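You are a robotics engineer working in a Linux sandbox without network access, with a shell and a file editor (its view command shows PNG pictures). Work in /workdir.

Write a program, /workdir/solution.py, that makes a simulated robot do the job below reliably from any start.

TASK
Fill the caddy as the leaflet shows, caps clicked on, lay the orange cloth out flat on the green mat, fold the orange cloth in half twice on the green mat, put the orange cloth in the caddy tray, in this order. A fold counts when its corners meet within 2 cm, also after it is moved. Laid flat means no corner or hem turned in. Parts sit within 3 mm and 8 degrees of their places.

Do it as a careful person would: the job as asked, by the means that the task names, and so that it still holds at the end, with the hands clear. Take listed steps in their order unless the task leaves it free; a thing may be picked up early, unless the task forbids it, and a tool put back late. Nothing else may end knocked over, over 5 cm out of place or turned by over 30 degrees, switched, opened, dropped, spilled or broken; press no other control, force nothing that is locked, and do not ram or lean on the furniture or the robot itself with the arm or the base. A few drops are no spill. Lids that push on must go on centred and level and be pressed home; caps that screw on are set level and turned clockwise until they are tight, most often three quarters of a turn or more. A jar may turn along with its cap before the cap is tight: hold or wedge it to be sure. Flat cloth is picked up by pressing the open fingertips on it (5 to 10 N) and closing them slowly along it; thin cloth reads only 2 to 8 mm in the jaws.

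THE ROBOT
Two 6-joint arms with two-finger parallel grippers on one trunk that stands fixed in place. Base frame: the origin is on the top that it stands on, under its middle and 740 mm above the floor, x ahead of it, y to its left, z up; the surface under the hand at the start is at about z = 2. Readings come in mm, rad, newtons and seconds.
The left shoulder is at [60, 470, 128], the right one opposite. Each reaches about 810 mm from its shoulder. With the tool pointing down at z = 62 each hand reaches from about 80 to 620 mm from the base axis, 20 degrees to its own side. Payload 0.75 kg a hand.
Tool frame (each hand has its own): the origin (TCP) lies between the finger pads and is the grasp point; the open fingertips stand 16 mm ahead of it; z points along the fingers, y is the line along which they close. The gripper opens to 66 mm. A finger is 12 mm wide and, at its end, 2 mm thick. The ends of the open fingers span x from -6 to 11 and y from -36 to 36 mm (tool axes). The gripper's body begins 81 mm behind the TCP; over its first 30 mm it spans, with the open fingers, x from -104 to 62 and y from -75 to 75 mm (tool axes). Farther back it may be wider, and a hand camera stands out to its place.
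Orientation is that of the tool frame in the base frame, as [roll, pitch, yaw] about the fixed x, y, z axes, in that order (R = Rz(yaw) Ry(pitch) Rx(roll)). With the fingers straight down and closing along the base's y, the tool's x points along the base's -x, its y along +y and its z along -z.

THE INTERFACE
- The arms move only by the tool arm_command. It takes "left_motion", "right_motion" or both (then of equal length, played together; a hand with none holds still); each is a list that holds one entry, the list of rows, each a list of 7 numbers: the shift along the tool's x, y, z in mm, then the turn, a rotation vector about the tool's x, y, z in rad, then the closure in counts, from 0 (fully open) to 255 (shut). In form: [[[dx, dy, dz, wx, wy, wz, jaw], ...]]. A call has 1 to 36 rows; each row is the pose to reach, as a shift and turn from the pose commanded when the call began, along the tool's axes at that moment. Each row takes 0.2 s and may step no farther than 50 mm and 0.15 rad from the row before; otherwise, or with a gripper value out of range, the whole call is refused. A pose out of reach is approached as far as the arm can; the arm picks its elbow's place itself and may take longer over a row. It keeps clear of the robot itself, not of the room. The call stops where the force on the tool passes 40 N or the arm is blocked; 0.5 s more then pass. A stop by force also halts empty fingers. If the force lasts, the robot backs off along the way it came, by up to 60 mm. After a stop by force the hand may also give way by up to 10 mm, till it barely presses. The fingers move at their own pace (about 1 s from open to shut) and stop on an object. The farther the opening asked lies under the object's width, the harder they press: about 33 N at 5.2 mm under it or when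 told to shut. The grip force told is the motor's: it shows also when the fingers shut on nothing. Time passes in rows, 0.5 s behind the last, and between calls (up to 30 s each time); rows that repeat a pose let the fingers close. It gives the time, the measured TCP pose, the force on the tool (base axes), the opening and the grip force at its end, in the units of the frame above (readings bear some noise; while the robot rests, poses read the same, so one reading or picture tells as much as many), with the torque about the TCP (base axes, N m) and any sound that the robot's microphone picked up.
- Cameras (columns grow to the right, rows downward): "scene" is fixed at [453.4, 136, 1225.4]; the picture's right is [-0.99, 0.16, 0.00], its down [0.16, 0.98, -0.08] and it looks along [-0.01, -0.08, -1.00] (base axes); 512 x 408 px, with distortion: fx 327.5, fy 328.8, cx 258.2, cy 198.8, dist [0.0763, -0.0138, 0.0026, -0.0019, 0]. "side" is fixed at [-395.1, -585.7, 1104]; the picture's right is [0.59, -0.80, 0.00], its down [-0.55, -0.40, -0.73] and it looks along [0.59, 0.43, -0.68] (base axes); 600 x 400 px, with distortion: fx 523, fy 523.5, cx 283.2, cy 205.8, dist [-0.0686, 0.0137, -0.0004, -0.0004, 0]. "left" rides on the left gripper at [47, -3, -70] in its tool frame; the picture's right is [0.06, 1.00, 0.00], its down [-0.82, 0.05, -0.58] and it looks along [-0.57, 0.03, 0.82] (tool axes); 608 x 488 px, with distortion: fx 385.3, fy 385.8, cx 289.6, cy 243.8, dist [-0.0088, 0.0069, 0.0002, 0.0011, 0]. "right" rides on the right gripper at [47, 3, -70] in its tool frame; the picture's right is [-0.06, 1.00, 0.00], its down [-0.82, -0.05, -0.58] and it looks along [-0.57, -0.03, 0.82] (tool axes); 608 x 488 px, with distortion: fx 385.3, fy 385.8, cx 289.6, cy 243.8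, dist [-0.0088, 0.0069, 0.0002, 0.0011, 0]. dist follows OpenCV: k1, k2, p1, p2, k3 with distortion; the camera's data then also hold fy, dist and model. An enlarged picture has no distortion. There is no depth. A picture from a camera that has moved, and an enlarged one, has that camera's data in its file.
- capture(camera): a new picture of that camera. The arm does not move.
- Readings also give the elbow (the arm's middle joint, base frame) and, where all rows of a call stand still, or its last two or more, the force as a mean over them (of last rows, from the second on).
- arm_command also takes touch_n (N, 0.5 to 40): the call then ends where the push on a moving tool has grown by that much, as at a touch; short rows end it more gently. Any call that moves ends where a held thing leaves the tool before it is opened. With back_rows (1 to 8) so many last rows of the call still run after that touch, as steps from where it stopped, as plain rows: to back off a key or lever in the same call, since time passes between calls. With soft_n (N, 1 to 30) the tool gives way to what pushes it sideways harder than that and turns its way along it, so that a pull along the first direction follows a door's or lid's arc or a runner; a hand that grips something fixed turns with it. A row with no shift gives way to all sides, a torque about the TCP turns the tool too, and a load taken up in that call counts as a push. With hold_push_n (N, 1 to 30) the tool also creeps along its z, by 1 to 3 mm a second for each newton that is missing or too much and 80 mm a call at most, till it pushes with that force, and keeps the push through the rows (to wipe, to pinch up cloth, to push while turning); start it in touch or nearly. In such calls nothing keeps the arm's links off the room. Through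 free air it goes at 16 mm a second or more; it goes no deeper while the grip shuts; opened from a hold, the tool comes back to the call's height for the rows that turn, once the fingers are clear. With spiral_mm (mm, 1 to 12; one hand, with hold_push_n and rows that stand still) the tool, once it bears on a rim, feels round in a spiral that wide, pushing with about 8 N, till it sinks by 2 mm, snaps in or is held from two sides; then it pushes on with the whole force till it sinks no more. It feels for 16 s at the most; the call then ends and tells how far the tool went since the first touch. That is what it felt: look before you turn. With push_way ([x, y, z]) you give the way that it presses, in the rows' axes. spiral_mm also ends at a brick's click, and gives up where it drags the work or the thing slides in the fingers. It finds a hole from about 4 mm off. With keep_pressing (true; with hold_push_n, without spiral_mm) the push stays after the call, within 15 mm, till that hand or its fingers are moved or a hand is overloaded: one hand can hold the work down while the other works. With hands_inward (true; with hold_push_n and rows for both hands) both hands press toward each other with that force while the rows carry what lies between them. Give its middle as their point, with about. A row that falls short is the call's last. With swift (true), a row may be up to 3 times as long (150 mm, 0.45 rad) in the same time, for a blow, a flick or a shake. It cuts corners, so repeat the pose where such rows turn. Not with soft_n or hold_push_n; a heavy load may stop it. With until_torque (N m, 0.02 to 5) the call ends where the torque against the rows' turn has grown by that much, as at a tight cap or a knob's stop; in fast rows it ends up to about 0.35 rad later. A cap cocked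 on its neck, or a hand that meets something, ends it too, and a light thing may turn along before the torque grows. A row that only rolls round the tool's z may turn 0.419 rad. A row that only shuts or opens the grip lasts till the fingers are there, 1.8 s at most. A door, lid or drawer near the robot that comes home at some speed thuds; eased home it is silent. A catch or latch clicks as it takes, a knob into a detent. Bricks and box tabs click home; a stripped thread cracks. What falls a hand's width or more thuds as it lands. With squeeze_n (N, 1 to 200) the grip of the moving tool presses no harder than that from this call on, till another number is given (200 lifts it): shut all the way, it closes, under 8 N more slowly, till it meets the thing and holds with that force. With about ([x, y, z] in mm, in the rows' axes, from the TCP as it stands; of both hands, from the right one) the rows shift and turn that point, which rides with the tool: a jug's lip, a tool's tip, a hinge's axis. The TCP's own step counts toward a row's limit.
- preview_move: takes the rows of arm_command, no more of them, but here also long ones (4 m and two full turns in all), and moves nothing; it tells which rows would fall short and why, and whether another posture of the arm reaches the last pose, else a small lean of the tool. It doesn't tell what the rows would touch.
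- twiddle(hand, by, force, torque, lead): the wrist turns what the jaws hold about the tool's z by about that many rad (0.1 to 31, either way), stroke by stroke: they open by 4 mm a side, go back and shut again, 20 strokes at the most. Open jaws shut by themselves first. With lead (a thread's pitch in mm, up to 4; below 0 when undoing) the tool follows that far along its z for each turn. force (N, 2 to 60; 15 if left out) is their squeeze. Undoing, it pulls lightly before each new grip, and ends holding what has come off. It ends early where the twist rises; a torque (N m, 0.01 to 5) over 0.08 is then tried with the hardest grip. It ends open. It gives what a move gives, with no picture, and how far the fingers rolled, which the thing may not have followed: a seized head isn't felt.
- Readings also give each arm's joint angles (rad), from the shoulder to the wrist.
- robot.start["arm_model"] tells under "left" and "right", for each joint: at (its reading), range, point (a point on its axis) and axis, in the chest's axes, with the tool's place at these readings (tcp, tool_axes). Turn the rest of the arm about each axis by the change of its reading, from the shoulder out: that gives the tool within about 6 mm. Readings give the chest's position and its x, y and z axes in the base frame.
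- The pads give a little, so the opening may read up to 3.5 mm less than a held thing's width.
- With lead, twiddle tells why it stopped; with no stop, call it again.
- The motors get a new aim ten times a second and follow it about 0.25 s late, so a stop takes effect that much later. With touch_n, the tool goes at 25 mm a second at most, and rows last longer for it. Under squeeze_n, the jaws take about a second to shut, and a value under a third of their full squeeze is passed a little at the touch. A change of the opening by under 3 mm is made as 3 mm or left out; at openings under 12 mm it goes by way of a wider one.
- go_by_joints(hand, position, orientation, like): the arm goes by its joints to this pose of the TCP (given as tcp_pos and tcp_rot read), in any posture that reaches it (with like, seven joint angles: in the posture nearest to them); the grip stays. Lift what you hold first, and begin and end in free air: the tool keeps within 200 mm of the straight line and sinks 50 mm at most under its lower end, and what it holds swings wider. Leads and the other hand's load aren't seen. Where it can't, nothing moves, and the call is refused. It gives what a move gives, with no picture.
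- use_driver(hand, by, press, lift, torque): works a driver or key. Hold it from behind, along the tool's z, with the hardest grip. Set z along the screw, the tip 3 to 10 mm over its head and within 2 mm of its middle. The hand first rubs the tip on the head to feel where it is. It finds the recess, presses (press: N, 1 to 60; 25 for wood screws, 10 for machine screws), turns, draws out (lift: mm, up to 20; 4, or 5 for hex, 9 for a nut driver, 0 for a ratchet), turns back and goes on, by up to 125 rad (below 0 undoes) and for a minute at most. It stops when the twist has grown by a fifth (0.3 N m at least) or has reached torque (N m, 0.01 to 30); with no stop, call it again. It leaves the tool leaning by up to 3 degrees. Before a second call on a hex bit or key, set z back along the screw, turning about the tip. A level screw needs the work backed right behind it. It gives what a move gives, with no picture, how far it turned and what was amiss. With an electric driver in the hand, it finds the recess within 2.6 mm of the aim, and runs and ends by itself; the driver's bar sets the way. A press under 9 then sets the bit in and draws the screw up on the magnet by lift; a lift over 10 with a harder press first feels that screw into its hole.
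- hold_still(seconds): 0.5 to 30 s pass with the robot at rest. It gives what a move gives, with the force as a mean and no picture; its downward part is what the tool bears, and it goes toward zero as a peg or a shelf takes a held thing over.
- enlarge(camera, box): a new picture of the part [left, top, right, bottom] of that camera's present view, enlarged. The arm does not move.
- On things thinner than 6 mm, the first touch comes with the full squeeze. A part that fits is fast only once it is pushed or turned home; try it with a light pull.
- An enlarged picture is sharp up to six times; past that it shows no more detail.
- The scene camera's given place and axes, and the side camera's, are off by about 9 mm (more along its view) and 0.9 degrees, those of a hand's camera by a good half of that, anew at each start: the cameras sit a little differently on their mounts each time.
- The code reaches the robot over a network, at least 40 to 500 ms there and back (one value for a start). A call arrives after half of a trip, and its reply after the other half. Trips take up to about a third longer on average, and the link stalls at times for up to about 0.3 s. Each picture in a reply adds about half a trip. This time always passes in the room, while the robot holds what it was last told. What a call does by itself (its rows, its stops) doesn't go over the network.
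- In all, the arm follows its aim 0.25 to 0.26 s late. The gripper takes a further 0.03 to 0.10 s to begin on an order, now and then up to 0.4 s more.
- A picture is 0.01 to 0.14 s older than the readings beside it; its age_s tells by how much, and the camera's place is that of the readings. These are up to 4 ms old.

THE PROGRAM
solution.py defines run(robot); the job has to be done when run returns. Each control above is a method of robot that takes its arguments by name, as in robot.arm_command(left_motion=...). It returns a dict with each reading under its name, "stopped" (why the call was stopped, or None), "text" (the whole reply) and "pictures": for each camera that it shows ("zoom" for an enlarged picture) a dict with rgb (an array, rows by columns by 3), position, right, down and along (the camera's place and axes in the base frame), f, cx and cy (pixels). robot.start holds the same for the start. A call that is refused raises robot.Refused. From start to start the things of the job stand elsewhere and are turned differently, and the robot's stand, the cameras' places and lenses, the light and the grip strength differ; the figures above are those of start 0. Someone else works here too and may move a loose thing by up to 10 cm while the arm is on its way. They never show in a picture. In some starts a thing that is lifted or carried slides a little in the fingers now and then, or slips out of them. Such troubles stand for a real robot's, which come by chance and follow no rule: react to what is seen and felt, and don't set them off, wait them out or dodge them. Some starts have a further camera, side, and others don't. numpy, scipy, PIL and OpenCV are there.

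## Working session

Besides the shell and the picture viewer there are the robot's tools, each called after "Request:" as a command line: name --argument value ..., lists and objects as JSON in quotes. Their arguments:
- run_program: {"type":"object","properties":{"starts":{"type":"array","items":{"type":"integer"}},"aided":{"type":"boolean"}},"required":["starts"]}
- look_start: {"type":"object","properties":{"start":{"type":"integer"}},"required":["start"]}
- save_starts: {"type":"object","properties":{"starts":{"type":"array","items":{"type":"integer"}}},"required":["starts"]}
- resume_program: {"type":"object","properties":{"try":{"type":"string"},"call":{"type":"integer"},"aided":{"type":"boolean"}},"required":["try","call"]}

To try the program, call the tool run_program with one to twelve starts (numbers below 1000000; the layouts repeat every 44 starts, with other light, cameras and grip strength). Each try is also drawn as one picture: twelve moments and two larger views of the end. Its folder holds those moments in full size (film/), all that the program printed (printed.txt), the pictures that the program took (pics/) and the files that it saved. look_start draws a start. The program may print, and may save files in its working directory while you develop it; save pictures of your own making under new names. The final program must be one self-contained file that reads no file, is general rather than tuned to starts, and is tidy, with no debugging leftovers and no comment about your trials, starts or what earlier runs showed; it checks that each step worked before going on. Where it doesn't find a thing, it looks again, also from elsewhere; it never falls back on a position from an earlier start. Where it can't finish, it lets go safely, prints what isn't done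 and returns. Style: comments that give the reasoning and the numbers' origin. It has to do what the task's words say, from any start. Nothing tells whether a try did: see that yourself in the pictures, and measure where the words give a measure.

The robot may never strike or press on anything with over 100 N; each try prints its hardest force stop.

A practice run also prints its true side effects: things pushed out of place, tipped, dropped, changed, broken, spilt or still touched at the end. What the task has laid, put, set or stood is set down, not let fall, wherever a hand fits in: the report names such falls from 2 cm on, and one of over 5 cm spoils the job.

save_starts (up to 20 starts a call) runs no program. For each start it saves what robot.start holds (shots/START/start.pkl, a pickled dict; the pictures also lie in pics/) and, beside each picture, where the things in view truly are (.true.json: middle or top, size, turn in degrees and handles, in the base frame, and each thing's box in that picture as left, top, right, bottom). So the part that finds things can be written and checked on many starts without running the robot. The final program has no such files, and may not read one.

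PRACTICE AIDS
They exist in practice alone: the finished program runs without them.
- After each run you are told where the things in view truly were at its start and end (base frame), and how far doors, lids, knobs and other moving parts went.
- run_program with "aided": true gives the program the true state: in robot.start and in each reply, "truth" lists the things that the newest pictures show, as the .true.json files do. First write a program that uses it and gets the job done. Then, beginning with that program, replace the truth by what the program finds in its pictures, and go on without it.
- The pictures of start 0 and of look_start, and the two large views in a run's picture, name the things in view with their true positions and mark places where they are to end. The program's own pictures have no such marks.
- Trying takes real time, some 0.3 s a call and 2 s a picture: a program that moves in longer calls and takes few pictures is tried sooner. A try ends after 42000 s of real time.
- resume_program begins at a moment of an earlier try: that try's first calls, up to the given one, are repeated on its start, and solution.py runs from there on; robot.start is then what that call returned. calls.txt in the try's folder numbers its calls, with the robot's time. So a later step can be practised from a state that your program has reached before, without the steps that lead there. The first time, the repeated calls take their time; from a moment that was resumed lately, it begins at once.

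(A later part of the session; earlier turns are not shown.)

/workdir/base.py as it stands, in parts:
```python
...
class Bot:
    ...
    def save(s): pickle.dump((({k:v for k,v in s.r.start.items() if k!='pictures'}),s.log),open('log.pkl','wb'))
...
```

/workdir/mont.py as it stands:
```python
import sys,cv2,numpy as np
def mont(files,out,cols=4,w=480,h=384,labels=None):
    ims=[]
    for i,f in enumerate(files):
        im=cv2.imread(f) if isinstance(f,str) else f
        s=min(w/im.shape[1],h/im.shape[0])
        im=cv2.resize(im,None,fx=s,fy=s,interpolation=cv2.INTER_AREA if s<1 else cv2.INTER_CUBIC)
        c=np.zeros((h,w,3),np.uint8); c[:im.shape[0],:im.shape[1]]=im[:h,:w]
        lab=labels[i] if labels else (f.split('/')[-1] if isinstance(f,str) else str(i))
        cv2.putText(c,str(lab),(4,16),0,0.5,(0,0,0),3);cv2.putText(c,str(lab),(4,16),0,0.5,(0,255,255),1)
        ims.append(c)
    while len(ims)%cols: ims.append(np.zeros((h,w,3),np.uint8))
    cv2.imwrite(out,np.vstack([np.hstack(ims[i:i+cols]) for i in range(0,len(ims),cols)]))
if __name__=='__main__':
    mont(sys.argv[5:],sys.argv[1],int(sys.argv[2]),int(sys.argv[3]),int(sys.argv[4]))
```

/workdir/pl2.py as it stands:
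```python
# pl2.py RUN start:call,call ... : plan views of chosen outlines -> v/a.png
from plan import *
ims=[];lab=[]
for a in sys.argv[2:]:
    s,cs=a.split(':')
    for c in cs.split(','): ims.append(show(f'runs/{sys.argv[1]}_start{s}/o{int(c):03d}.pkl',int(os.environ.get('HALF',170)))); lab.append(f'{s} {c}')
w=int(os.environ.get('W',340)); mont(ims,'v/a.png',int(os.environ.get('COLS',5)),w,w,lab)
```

```bash
cd /workdir; cat fl.py | head -20; python3 fl.py 054 'box|end|off' 2>&1 | cut -c1-170 | head -60
```

```text
"""fold log: fl.py RUNglob [-v]; corners relative to the mean of the two lowest-moving ones"""
import sys,glob,re,json,numpy as np,itertools
for f in sorted(sum((glob.glob(f'/workdir/runs/{r}_*/out.txt') for r in sys.argv[1].split(',')),[])):
    print('==',f.split('/')[-2]); on=False; pat=sys.argv[2] if len(sys.argv)>2 else 'box|clamped|pinched|setback'
    for l in open(f):
        if l.startswith('K '):
            p=l.split('|'); on|=p[1].startswith('flat')
            if not on or not re.search(pat,p[1]): continue
            m=re.match(r'(\[\[.*\]\]) (\S+) (\S+)',p[3])
            if not m: print(p[0].split()[1],p[1],p[2]); continue
            C=np.array(json.loads(m[1])); D=np.linalg.norm(C[:,None]-C,axis=-1); s=np.sort(D[np.triu_indices(4,1)])
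            print(p[0].split()[1],p[1].replace(', ',',').replace('.0',''),p[2].replace(' ',''),'pairs %.0f %.0f'%tuple(s[:2]) if s[-1]>100 else 'MAX %.0f'%s[-1],m[1].replace(' ',''),m[3])
        elif 'Setback' in l and 'raise' not in l or 'Error' in l or 'Trouble:' in l or 'TEXT' in l: print(l.strip()[:170])
== 054_start1
#153 box [281. 146.] fill 0.956 hidden 62  [1.7,66.0] pairs 2 3 [[206,-154,10],[480,-162,4],[481,-163,3],[203,-154,9]] 25.0
#169 off [484,,,1,,93] [,487,-154,,106]  [21.8,35.9] MAX 8 [[475,-167,3],[480,-163,4],[480,-163,3],[474,-165,8]] 19.0
#174 box [137. 140.] fill 0.976 hidden 0  [66.0,65.9] MAX 8 [[475,-167,3],[480,-163,4],[480,-163,3],[474,-165,8]] 19.0
#189 off [300,334,149] [,296,-398,,262]  [30.5,65.9] MAX 12 [[277,205,6],[284,197,6],[283,197,5],[279,207,10]] 23.0
#193 box [150. 137.] fill 0.945 hidden 0  [66.0,65.9] MAX 12 [[277,205,6],[284,197,6],[283,197,5],[279,207,10]] 23.0
#193 end  [66.0,65.9] MAX 12 [[277,205,6],[284,197,6],[283,197,5],[279,207,10]] 23.0
== 054_start10
#48 TEXT stopped in row 5 (right hand): the held thing left the tool; the commanded pose is now the measured one
#212 box [287. 145.] fill 0.936 hidden 30  [2.0,65.9] pairs 6 20 [[208,-149,3],[478,-159,8],[476,-157,3],[202,-130,3]] 23.0
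#231 off [485,,,5,,88] [,506,-148,,104]  [21.8,35.9] MAX 25 [[490,-160,3],[473,-158,4],[470,-158,3],[483,-138,12]] 24.0
#236 box [144. 139.] fill 0.958 hidden 0  [65.5,65.9] MAX 25 [[490,-160,3],[473,-158,4],[470,-158,3],[483,-138,12]] 24.0
#251 off [295,291,143] [,294,-399,,264]  [30.4,65.9] MAX 32 [[296,150,11],[286,151,10],[283,153,5],[310,169,12]] 27.0
#255 box [159. 134.] fill 0.888 hidden 0  [65.9,65.9] MAX 32 [[296,150,11],[286,151,10],[283,153,5],[310,169,12]] 27.0
#255 end  [65.9,65.9] MAX 32 [[296,150,11],[286,151,10],[283,153,5],[310,169,12]] 27.0
== 054_start14
#160 box [281. 146.] fill 0.954 hidden 40  [1.8,66.0] pairs 6 6 [[203,-154,8],[476,-162,5],[481,-160,3],[203,-157,3]] 23.0
#177 off [468,-24,,91] [,498,-150,,109]  [21.9,35.7] MAX 22 [[487,-167,3],[476,-165,4],[480,-161,3],[472,-171,19]] 27.0
#182 box [139. 137.] fill 0.941 hidden 0  [66.0,65.7] MAX 22 [[487,-167,3],[476,-165,4],[480,-161,3],[472,-171,19]] 27.0
#196 off [292,335,145] [,293,-398,,263]  [30.3,65.7] MAX 29 [[278,193,5],[275,196,5],[278,195,5],[264,213,20]] 31.0
#200 box [151. 138.] fill 0.926 hidden 6  [66.0,65.7] MAX 29 [[278,193,5],[275,196,5],[278,195,5],[264,213,20]] 31.0
#200 end  [66.0,65.7] MAX 29 [[278,193,5],[275,196,5],[278,195,5],[264,213,20]] 31.0
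== 054_start2
<run_path>.Trouble: dev cap
== 054_start22
#211 box [283. 147.] fill 0.954 hidden 22  [1.8,65.8] pairs 1 4 [[218,-162,4],[494,-156,3],[493,-152,3],[217,-162,3]] 27.0
#226 off [494,,10,,91] [,520,-152,,103]  [21.8,35.8] MAX 12 [[497,-151,5],[489,-156,3],[487,-153,3],[492,-161,10]] 19.0
#231 box [135. 140.] fill 0.970 hidden 0  [65.9,65.8] MAX 12 [[497,-151,5],[489,-156,3],[487,-153,3],[492,-161,10]] 19.0
#246 off [303,334,145] [,295,-399,,262]  [30.6,65.8] MAX 9 [[300,200,8],[291,198,6],[291,200,5],[294,202,11]] 26.0
#250 box [149. 134.] fill 0.955 hidden 0  [65.4,65.8] MAX 9 [[300,200,8],[291,198,6],[291,200,5],[294,202,11]] 26.0
#250 end  [65.4,65.8] MAX 9 [[300,200,8],[291,198,6],[291,200,5],[294,202,11]] 26.0
== 054_start23
<run_path>.Trouble: dev cap
== 054_start26
<run_path>.Trouble: dev cap
== 054_start3
#166 box [280. 146.] fill 0.954 hidden 41  [1.6,65.9] pairs 4 7 [[218,-156,4],[489,-154,9],[493,-156,3],[215,-158,3]] 25.0
#186 off [479,-18,,92] [,511,-140,,103]  [21.8,36.2] MAX 18 [[501,-160,3],[488,-159,3],[492,-156,3],[496,-163,19]] 26.0
#191 box [140. 138.] fill 0.931 hidden 0  [65.9,65.9] MAX 18 [[501,-160,3],[488,-159,3],[492,-156,3],[496,-163,19]] 26.0
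#206 off [305,333,146] [,294,-398,,263]  [30.4,65.9] MAX 16 [[285,193,7],[283,197,7],[285,195,5],[282,199,20]] 24.0
#210 box [151. 132.] fill 0.947 hidden 0  [65.9,65.9] MAX 16 [[285,193,7],[283,197,7],[285,195,5],[282,199,20]] 24.0
#210 end  [65.9,65.9] MAX 16 [[285,193,7],[283,197,7],[285,195,5],[282,199,20]] 24.0
== 054_start33
#145 box [282. 145.] fill 0.946 hidden 84  [1.7,65.7] pairs 7 9 [[208,-158,11],[478,-157,9],[481,-157,3],[204,-160,3]] 25.0
#150 TEXT stopped in row 3 (right hand): the force on the tool passed its limit at 40 N (the readings are from after the stop); the commanded pose is now the measured one
<run_path>.Trouble: the cloth could not be folded neatly
== 054_start35
#162 TEXT stopped in row 1 (right hand): the held thing left the tool; the commanded pose is now the measured one
<run_path>.Trouble: dev cap
== 054_start38
#168 box [283. 146.] fill 0.961 hidden 31  [1.6,65.5] pairs 5 6 [[488,-201,3],[487,-199,8],[216,-202,4],[210,-203,3]] 27.0
#184 off [486,-37,,89] [,509,-196,,100]  [22.1,35.5] MAX 13 [[486,-201,3],[487,-202,4],[494,-208,5],[492,-212,6]] 17.0
#189 box [138. 143.] fill 0.967 hidden 0  [65.8,66.0] MAX 13 [[486,-201,3],[487,-202,4],[494,-208,5],[492,-212,6]] 17.0
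#203 off [296,237,144] [,293,-399,,263]  [29.7,66.0] MAX 6 [[290,103,5],[292,104,8],[292,102,10],[290,105,11]] 28.0
#207 box [146. 134.] fill 0.956 hidden 0  [65.7,66.0] MAX 6 [[290,103,5],[292,104,8],[292,102,10],[290,105,11]] 28.0
#207 end  [65.7,66.0] MAX 6 [[290,103,5],[292,104,8],[292,102,10],[290,105,11]] 28.0
== 054_start9
<run_path>.Trouble: dev cap
```

```bash
cd /workdir; W=300 COLS=5 HALF=110 python3 pl2.py 054 14:182,200 3:191,210 10:236,255 1:174,193 38:189,207 2>&1 | tail -3; cp v/a.png v/b.png; W=375 COLS=4 HALF=180 python3 pl2.py 054 10:188,212 14:135,160; python3 mont.py v/c.png 1 1500 600 v/b.png >/dev/null; python3 - <<'EOF'
from PIL import Image
a=Image.open('/workdir/v/b.png'); b=Image.open('/workdir/v/a.png'); c=Image.new('RGB',(1500,a.height+b.height)); c.paste(a,(0,0)); c.paste(b,(0,a.height)); c.save('/workdir/v/c.png')
EOF
```

```text
(no output)
```

View /workdir/v/c.png

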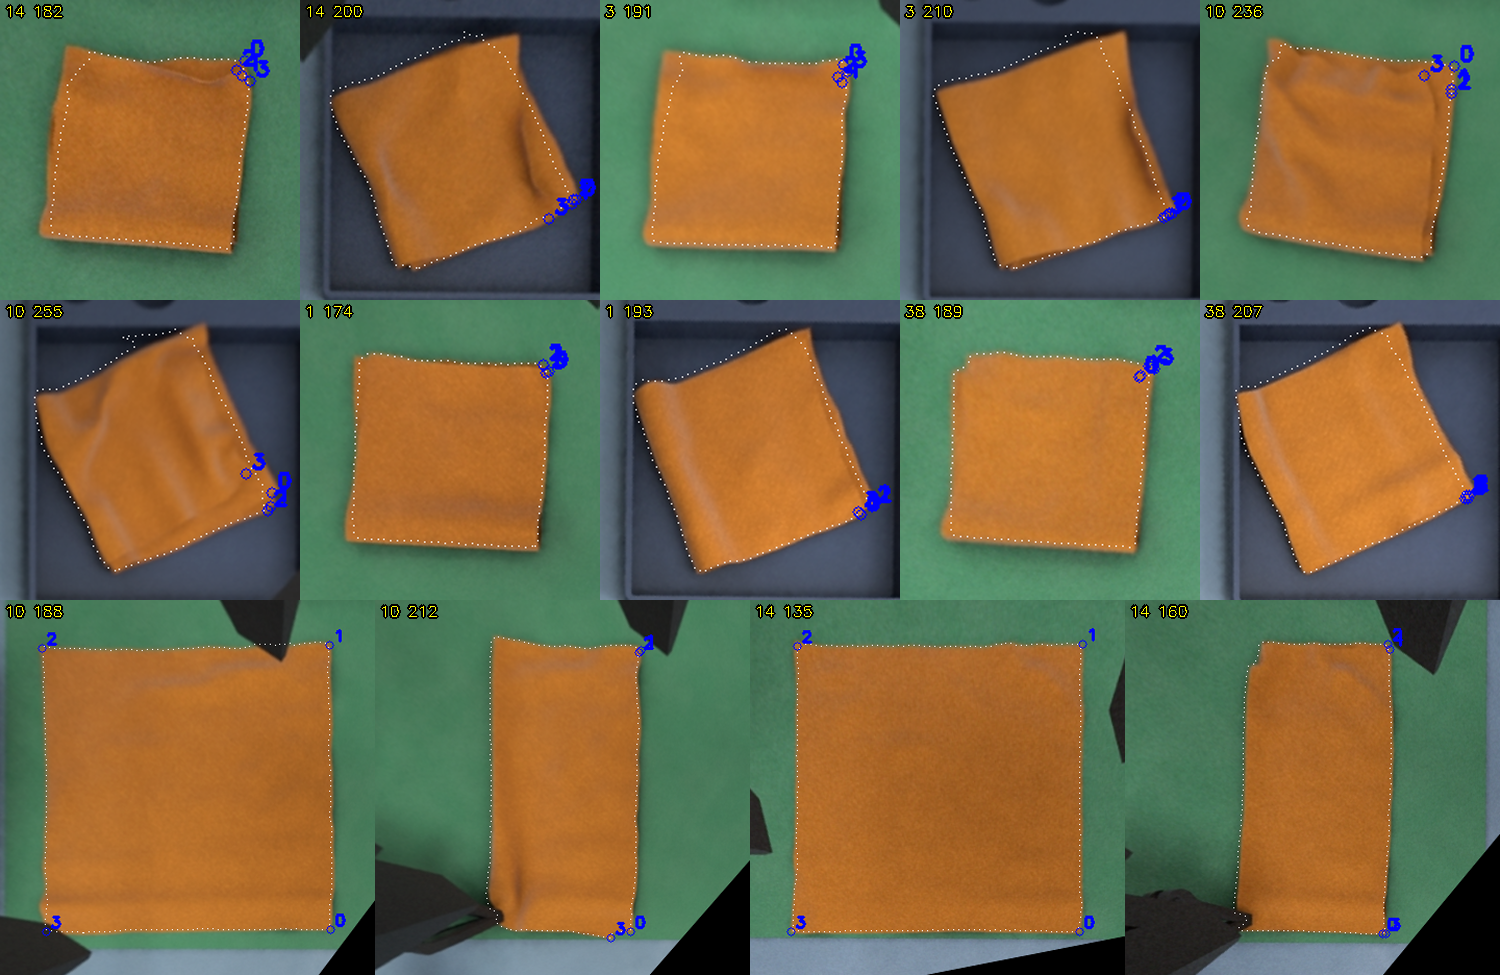

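```bash
cd /workdir; python3 fl.py 054,053,051 'flat|over|open ' 2>&1 | grep -v "TEXT\|Trouble\|Setback" | awk '/^==/{h=$0;next}{if(h){print h;h=""}print}' | cut -c1-170 | head -70
```

```text
== 051_start14
#177 flat  [66.0,66.0] pairs 272 275 [[207,-187,3],[483,-189,3],[489,83,3],[214,88,12]] 12.0
#223 over [[470,-36],[455,-134]] [465,-40,,20] [,453,-130,,,16]  [2.1,1.8] MAX 40 [[457,-162,36],[476,-161,3],[479,-157,3],[450,-160,24]] 36.0
#224 open [485,-29,,22] [,475,-145,,,12]  [21.9,35.7] MAX 23 [[481,-166,5],[476,-161,4],[479,-157,4],[463,-164,19]] 21.0
== 051_start19
#128 flat  [66.0,66.0] pairs 273 276 [[215,-193,3],[491,-194,7],[493,79,3],[215,84,3]] 8.0
#165 over [[475,-35],[473,-117]] [476,-34,,20] [,472,-116,,,15]  [1.6,1.9] MAX 40 [[477,-146,40],[491,-154,6],[491,-155,4],[476,-145,40]] 40.0
#166 open [474,-47,,25] [,489,-115,,,13]  [21.8,36.0] MAX 12 [[501,-149,4],[492,-154,4],[491,-155,4],[498,-150,6]] 34.0
== 051_start22
#125 flat  [65.9,65.9] pairs 274 275 [[213,-193,9],[487,-201,3],[490,74,5],[215,82,3]] 11.0
#169 over [[482,-31],[466,-127]] [479,-36,,22] [,464,-124,,,13]  [1.9,1.9] MAX 40 [[470,-155,33],[489,-157,3],[491,-155,3],[467,-153,35]] 35.0
#170 open [490,-34,,26] [,479,-138,,,15]  [22.4,35.5] MAX 13 [[494,-148,3],[489,-157,3],[491,-155,3],[488,-159,8]] 22.0
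== 051_start9
#161 flat  [66.0,65.5] pairs 272 273 [[198,-191,3],[474,-195,5],[477,77,8],[201,82,7]] 8.0
#206 over [[471,-36],[463,-122]] [470,-36,,16] [,463,-120,,,15]  [1.9,1.9] MAX 37 [[466,-153,33],[478,-162,5],[478,-160,3],[459,-145,31]] 33.0
#207 open [470,-40,,31] [,479,-122,,,12]  [22.1,36.0] MAX 17 [[490,-155,4],[478,-162,5],[478,-160,3],[484,-149,15]] 29.0
== 053_start19
#171 flat  [65.7,65.8] pairs 272 274 [[492,-194,7],[494,80,3],[222,93,3],[215,-183,5]] 10.0
#210 over [[485,-30],[469,-117]] [486,-31,,19] [,470,-117,,,11]  [1.8,1.9] MAX 32 [[487,-158,9],[486,-150,6],[470,-148,34],[472,-144,33]] 34.0
#211 open [484,-40,,25] [,480,-118,,,12]  [21.8,36.0] MAX 19 [[487,-159,8],[487,-151,5],[496,-151,8],[500,-145,8]] 28.0
== 053_start22
#319 flat  [65.9,65.9] pairs 274 274 [[215,-188,5],[490,-194,3],[493,80,7],[219,88,4]] 8.0
#362 over [[485,-31],[476,-125]] [485,-33,,22] [,476,-123,,,16]  [2.2,1.9] MAX 32 [[485,-155,31],[489,-157,3],[491,-155,3],[482,-155,34]] 35.0
#363 open [489,-36,,23] [,495,-125,,,12]  [21.4,35.8] MAX 13 [[501,-152,4],[489,-157,3],[491,-155,3],[499,-157,9]] 23.0
== 053_start38
#141 flat  [65.5,66.0] pairs 273 275 [[212,-220,4],[488,-222,7],[490,51,7],[215,58,3]] 8.0
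== 054_start1
#129 flat  [66.0,65.8] pairs 271 275 [[210,-196,4],[486,-196,3],[486,75,3],[209,79,4]] 10.0
#167 over [[474,-40],[450,-132]] [470,-45,,22] [,450,-133,,,12]  [1.8,1.9] MAX 42 [[451,-164,33],[480,-162,5],[480,-163,4],[451,-164,34]] 34.0
#168 open [486,-36,,25] [,462,-136,,,16]  [21.8,35.9] MAX 8 [[475,-167,3],[480,-163,4],[480,-163,3],[474,-165,8]] 19.0
== 054_start10
#188 flat  [65.5,65.9] pairs 272 273 [[219,-194,4],[492,-194,7],[489,82,6],[217,79,4]] 11.0
#229 over [[477,-34],[463,-126]] [475,-37,,20] [,462,-122,,,15]  [2.0,2.0] MAX 46 [[462,-159,36],[473,-159,9],[470,-158,3],[463,-123,32]] 36.0
#230 open [487,-34,,26] [,484,-137,,,14]  [21.8,35.9] MAX 25 [[490,-160,3],[473,-158,4],[470,-158,3],[484,-138,10]] 24.0
== 054_start14
#135 flat  [65.4,66.0] pairs 274 274 [[200,-201,6],[476,-204,3],[474,70,8],[200,76,4]] 8.0
#175 over [[468,-53],[458,-135]] [468,-54,,22] [,458,-135,,,17]  [1.8,2.1] MAX 47 [[461,-164,37],[476,-164,5],[480,-161,3],[438,-154,23]] 37.0
#176 open [469,-64,,28] [,473,-138,,,14]  [21.9,35.7] MAX 45 [[487,-167,3],[476,-165,4],[480,-161,3],[448,-157,23]] 31.0
== 054_start22
#187 flat  [65.9,65.9] pairs 271 274 [[220,-191,3],[495,-196,3],[492,78,10],[221,87,3]] 10.0
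#224 over [[485,-31],[473,-129]] [483,-36,,21] [,471,-126,,,16]  [1.9,1.9] MAX 37 [[478,-157,36],[489,-156,3],[487,-153,3],[472,-158,36]] 37.0
#225 open [497,-29,,25] [,496,-138,,,16]  [21.8,35.8] MAX 12 [[497,-151,5],[489,-156,3],[487,-153,3],[492,-161,10]] 19.0
== 054_start3
#142 flat  [65.6,65.9] pairs 273 274 [[218,-195,3],[491,-195,7],[491,79,5],[214,81,3]] 9.0
#184 over [[479,-49],[470,-128]] [480,-50,,21] [,471,-125,,,15]  [1.6,2.2] MAX 46 [[483,-158,31],[488,-158,6],[492,-156,3],[448,-143,10]] 32.0
#185 open [478,-60,,28] [,485,-126,,,11]  [21.8,36.2] MAX 48 [[500,-159,10],[488,-159,6],[492,-156,3],[455,-147,22]] 36.0
== 054_start33
#121 flat  [65.9,65.5] pairs 273 273 [[209,-193,5],[482,-194,8],[479,79,3],[205,80,10]] 10.0
== 054_start38
#144 flat  [65.8,66.0] pairs 271 272 [[487,43,3],[491,-228,8],[219,-231,3],[210,42,4]] 9.0
#182 over [[477,-79],[465,-177]] [475,-84,,21] [,465,-174,,,15]  [1.9,1.9] MAX 41 [[486,-201,3],[486,-200,10],[466,-203,34],[462,-206,36]] 37.0
#183 open [489,-76,,23] [,484,-181,,,12]  [22.1,35.5] MAX 15 [[486,-201,3],[487,-202,6],[492,-208,10],[492,-212,12]] 17.0
```

```bash
cd /workdir; ls; wc -l src/*.py
```

```text
an1.py
base.py
cache_o.pkl
cal.pkl
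cal2.pkl
cl.py
col.py
cz.py
dry.py
dry2.py
dry3.py
dry4.py
dry5.py
dry6.py
e1.py
e2.py
e3.py
ed.py
f_cloth_old.py
f_cloth_v2.py
f_cloth_v3.py
f_cloth_v5.py
fit0.py
fit1.py
fit2.py
fit3.py
fit4.py
fit5.py
fit6.py
fl.py
g_fold_v2.py
kl.py
last.sh
lay.py
lay2.py
lay3.py
mk.sh
mont.py
off.py
pics
pl2.py
plan.py
pm.py
pq.py
pr2.py
prof.py
ps.py
ps2.py
pv.py
pw.py
reach.py
runs
shots
smoke.py
solution.py
src
st.py
start0
summ.py
t1.py
t10.py
t11.py
t12.py
t13.py
t14.py
t2.py
t20.py
t21.py
t22.py
t3.py
t30.py
t31.py
t32.py
t33.py
t4.py
t5.py
t6.py
t7.py
t8.py
t9.py
tilt.py
tips.py
v
x1.py
x10.py
x11.py
x12.py
x13.py
x14.py
x15.py
x16.py
x17.py
x18.py
x19.py
x2.py
x20.py
x21.py
x3.py
x30.py
x31.py
x32.py
x33.py
x34.py
x4.py
x5.py
x5lib.py
x6.py
x7.py
x8.py
x9.py
   310 src/a_core.py
   347 src/b_sight.py
   283 src/c_rig.py
   315 src/d_parts.py
    76 src/dev.py
    20 src/devc.py
    31 src/devk.py
   444 src/e_caddy.py
   616 src/f_cloth.py
   236 src/g_fold.py
  2678 total
```

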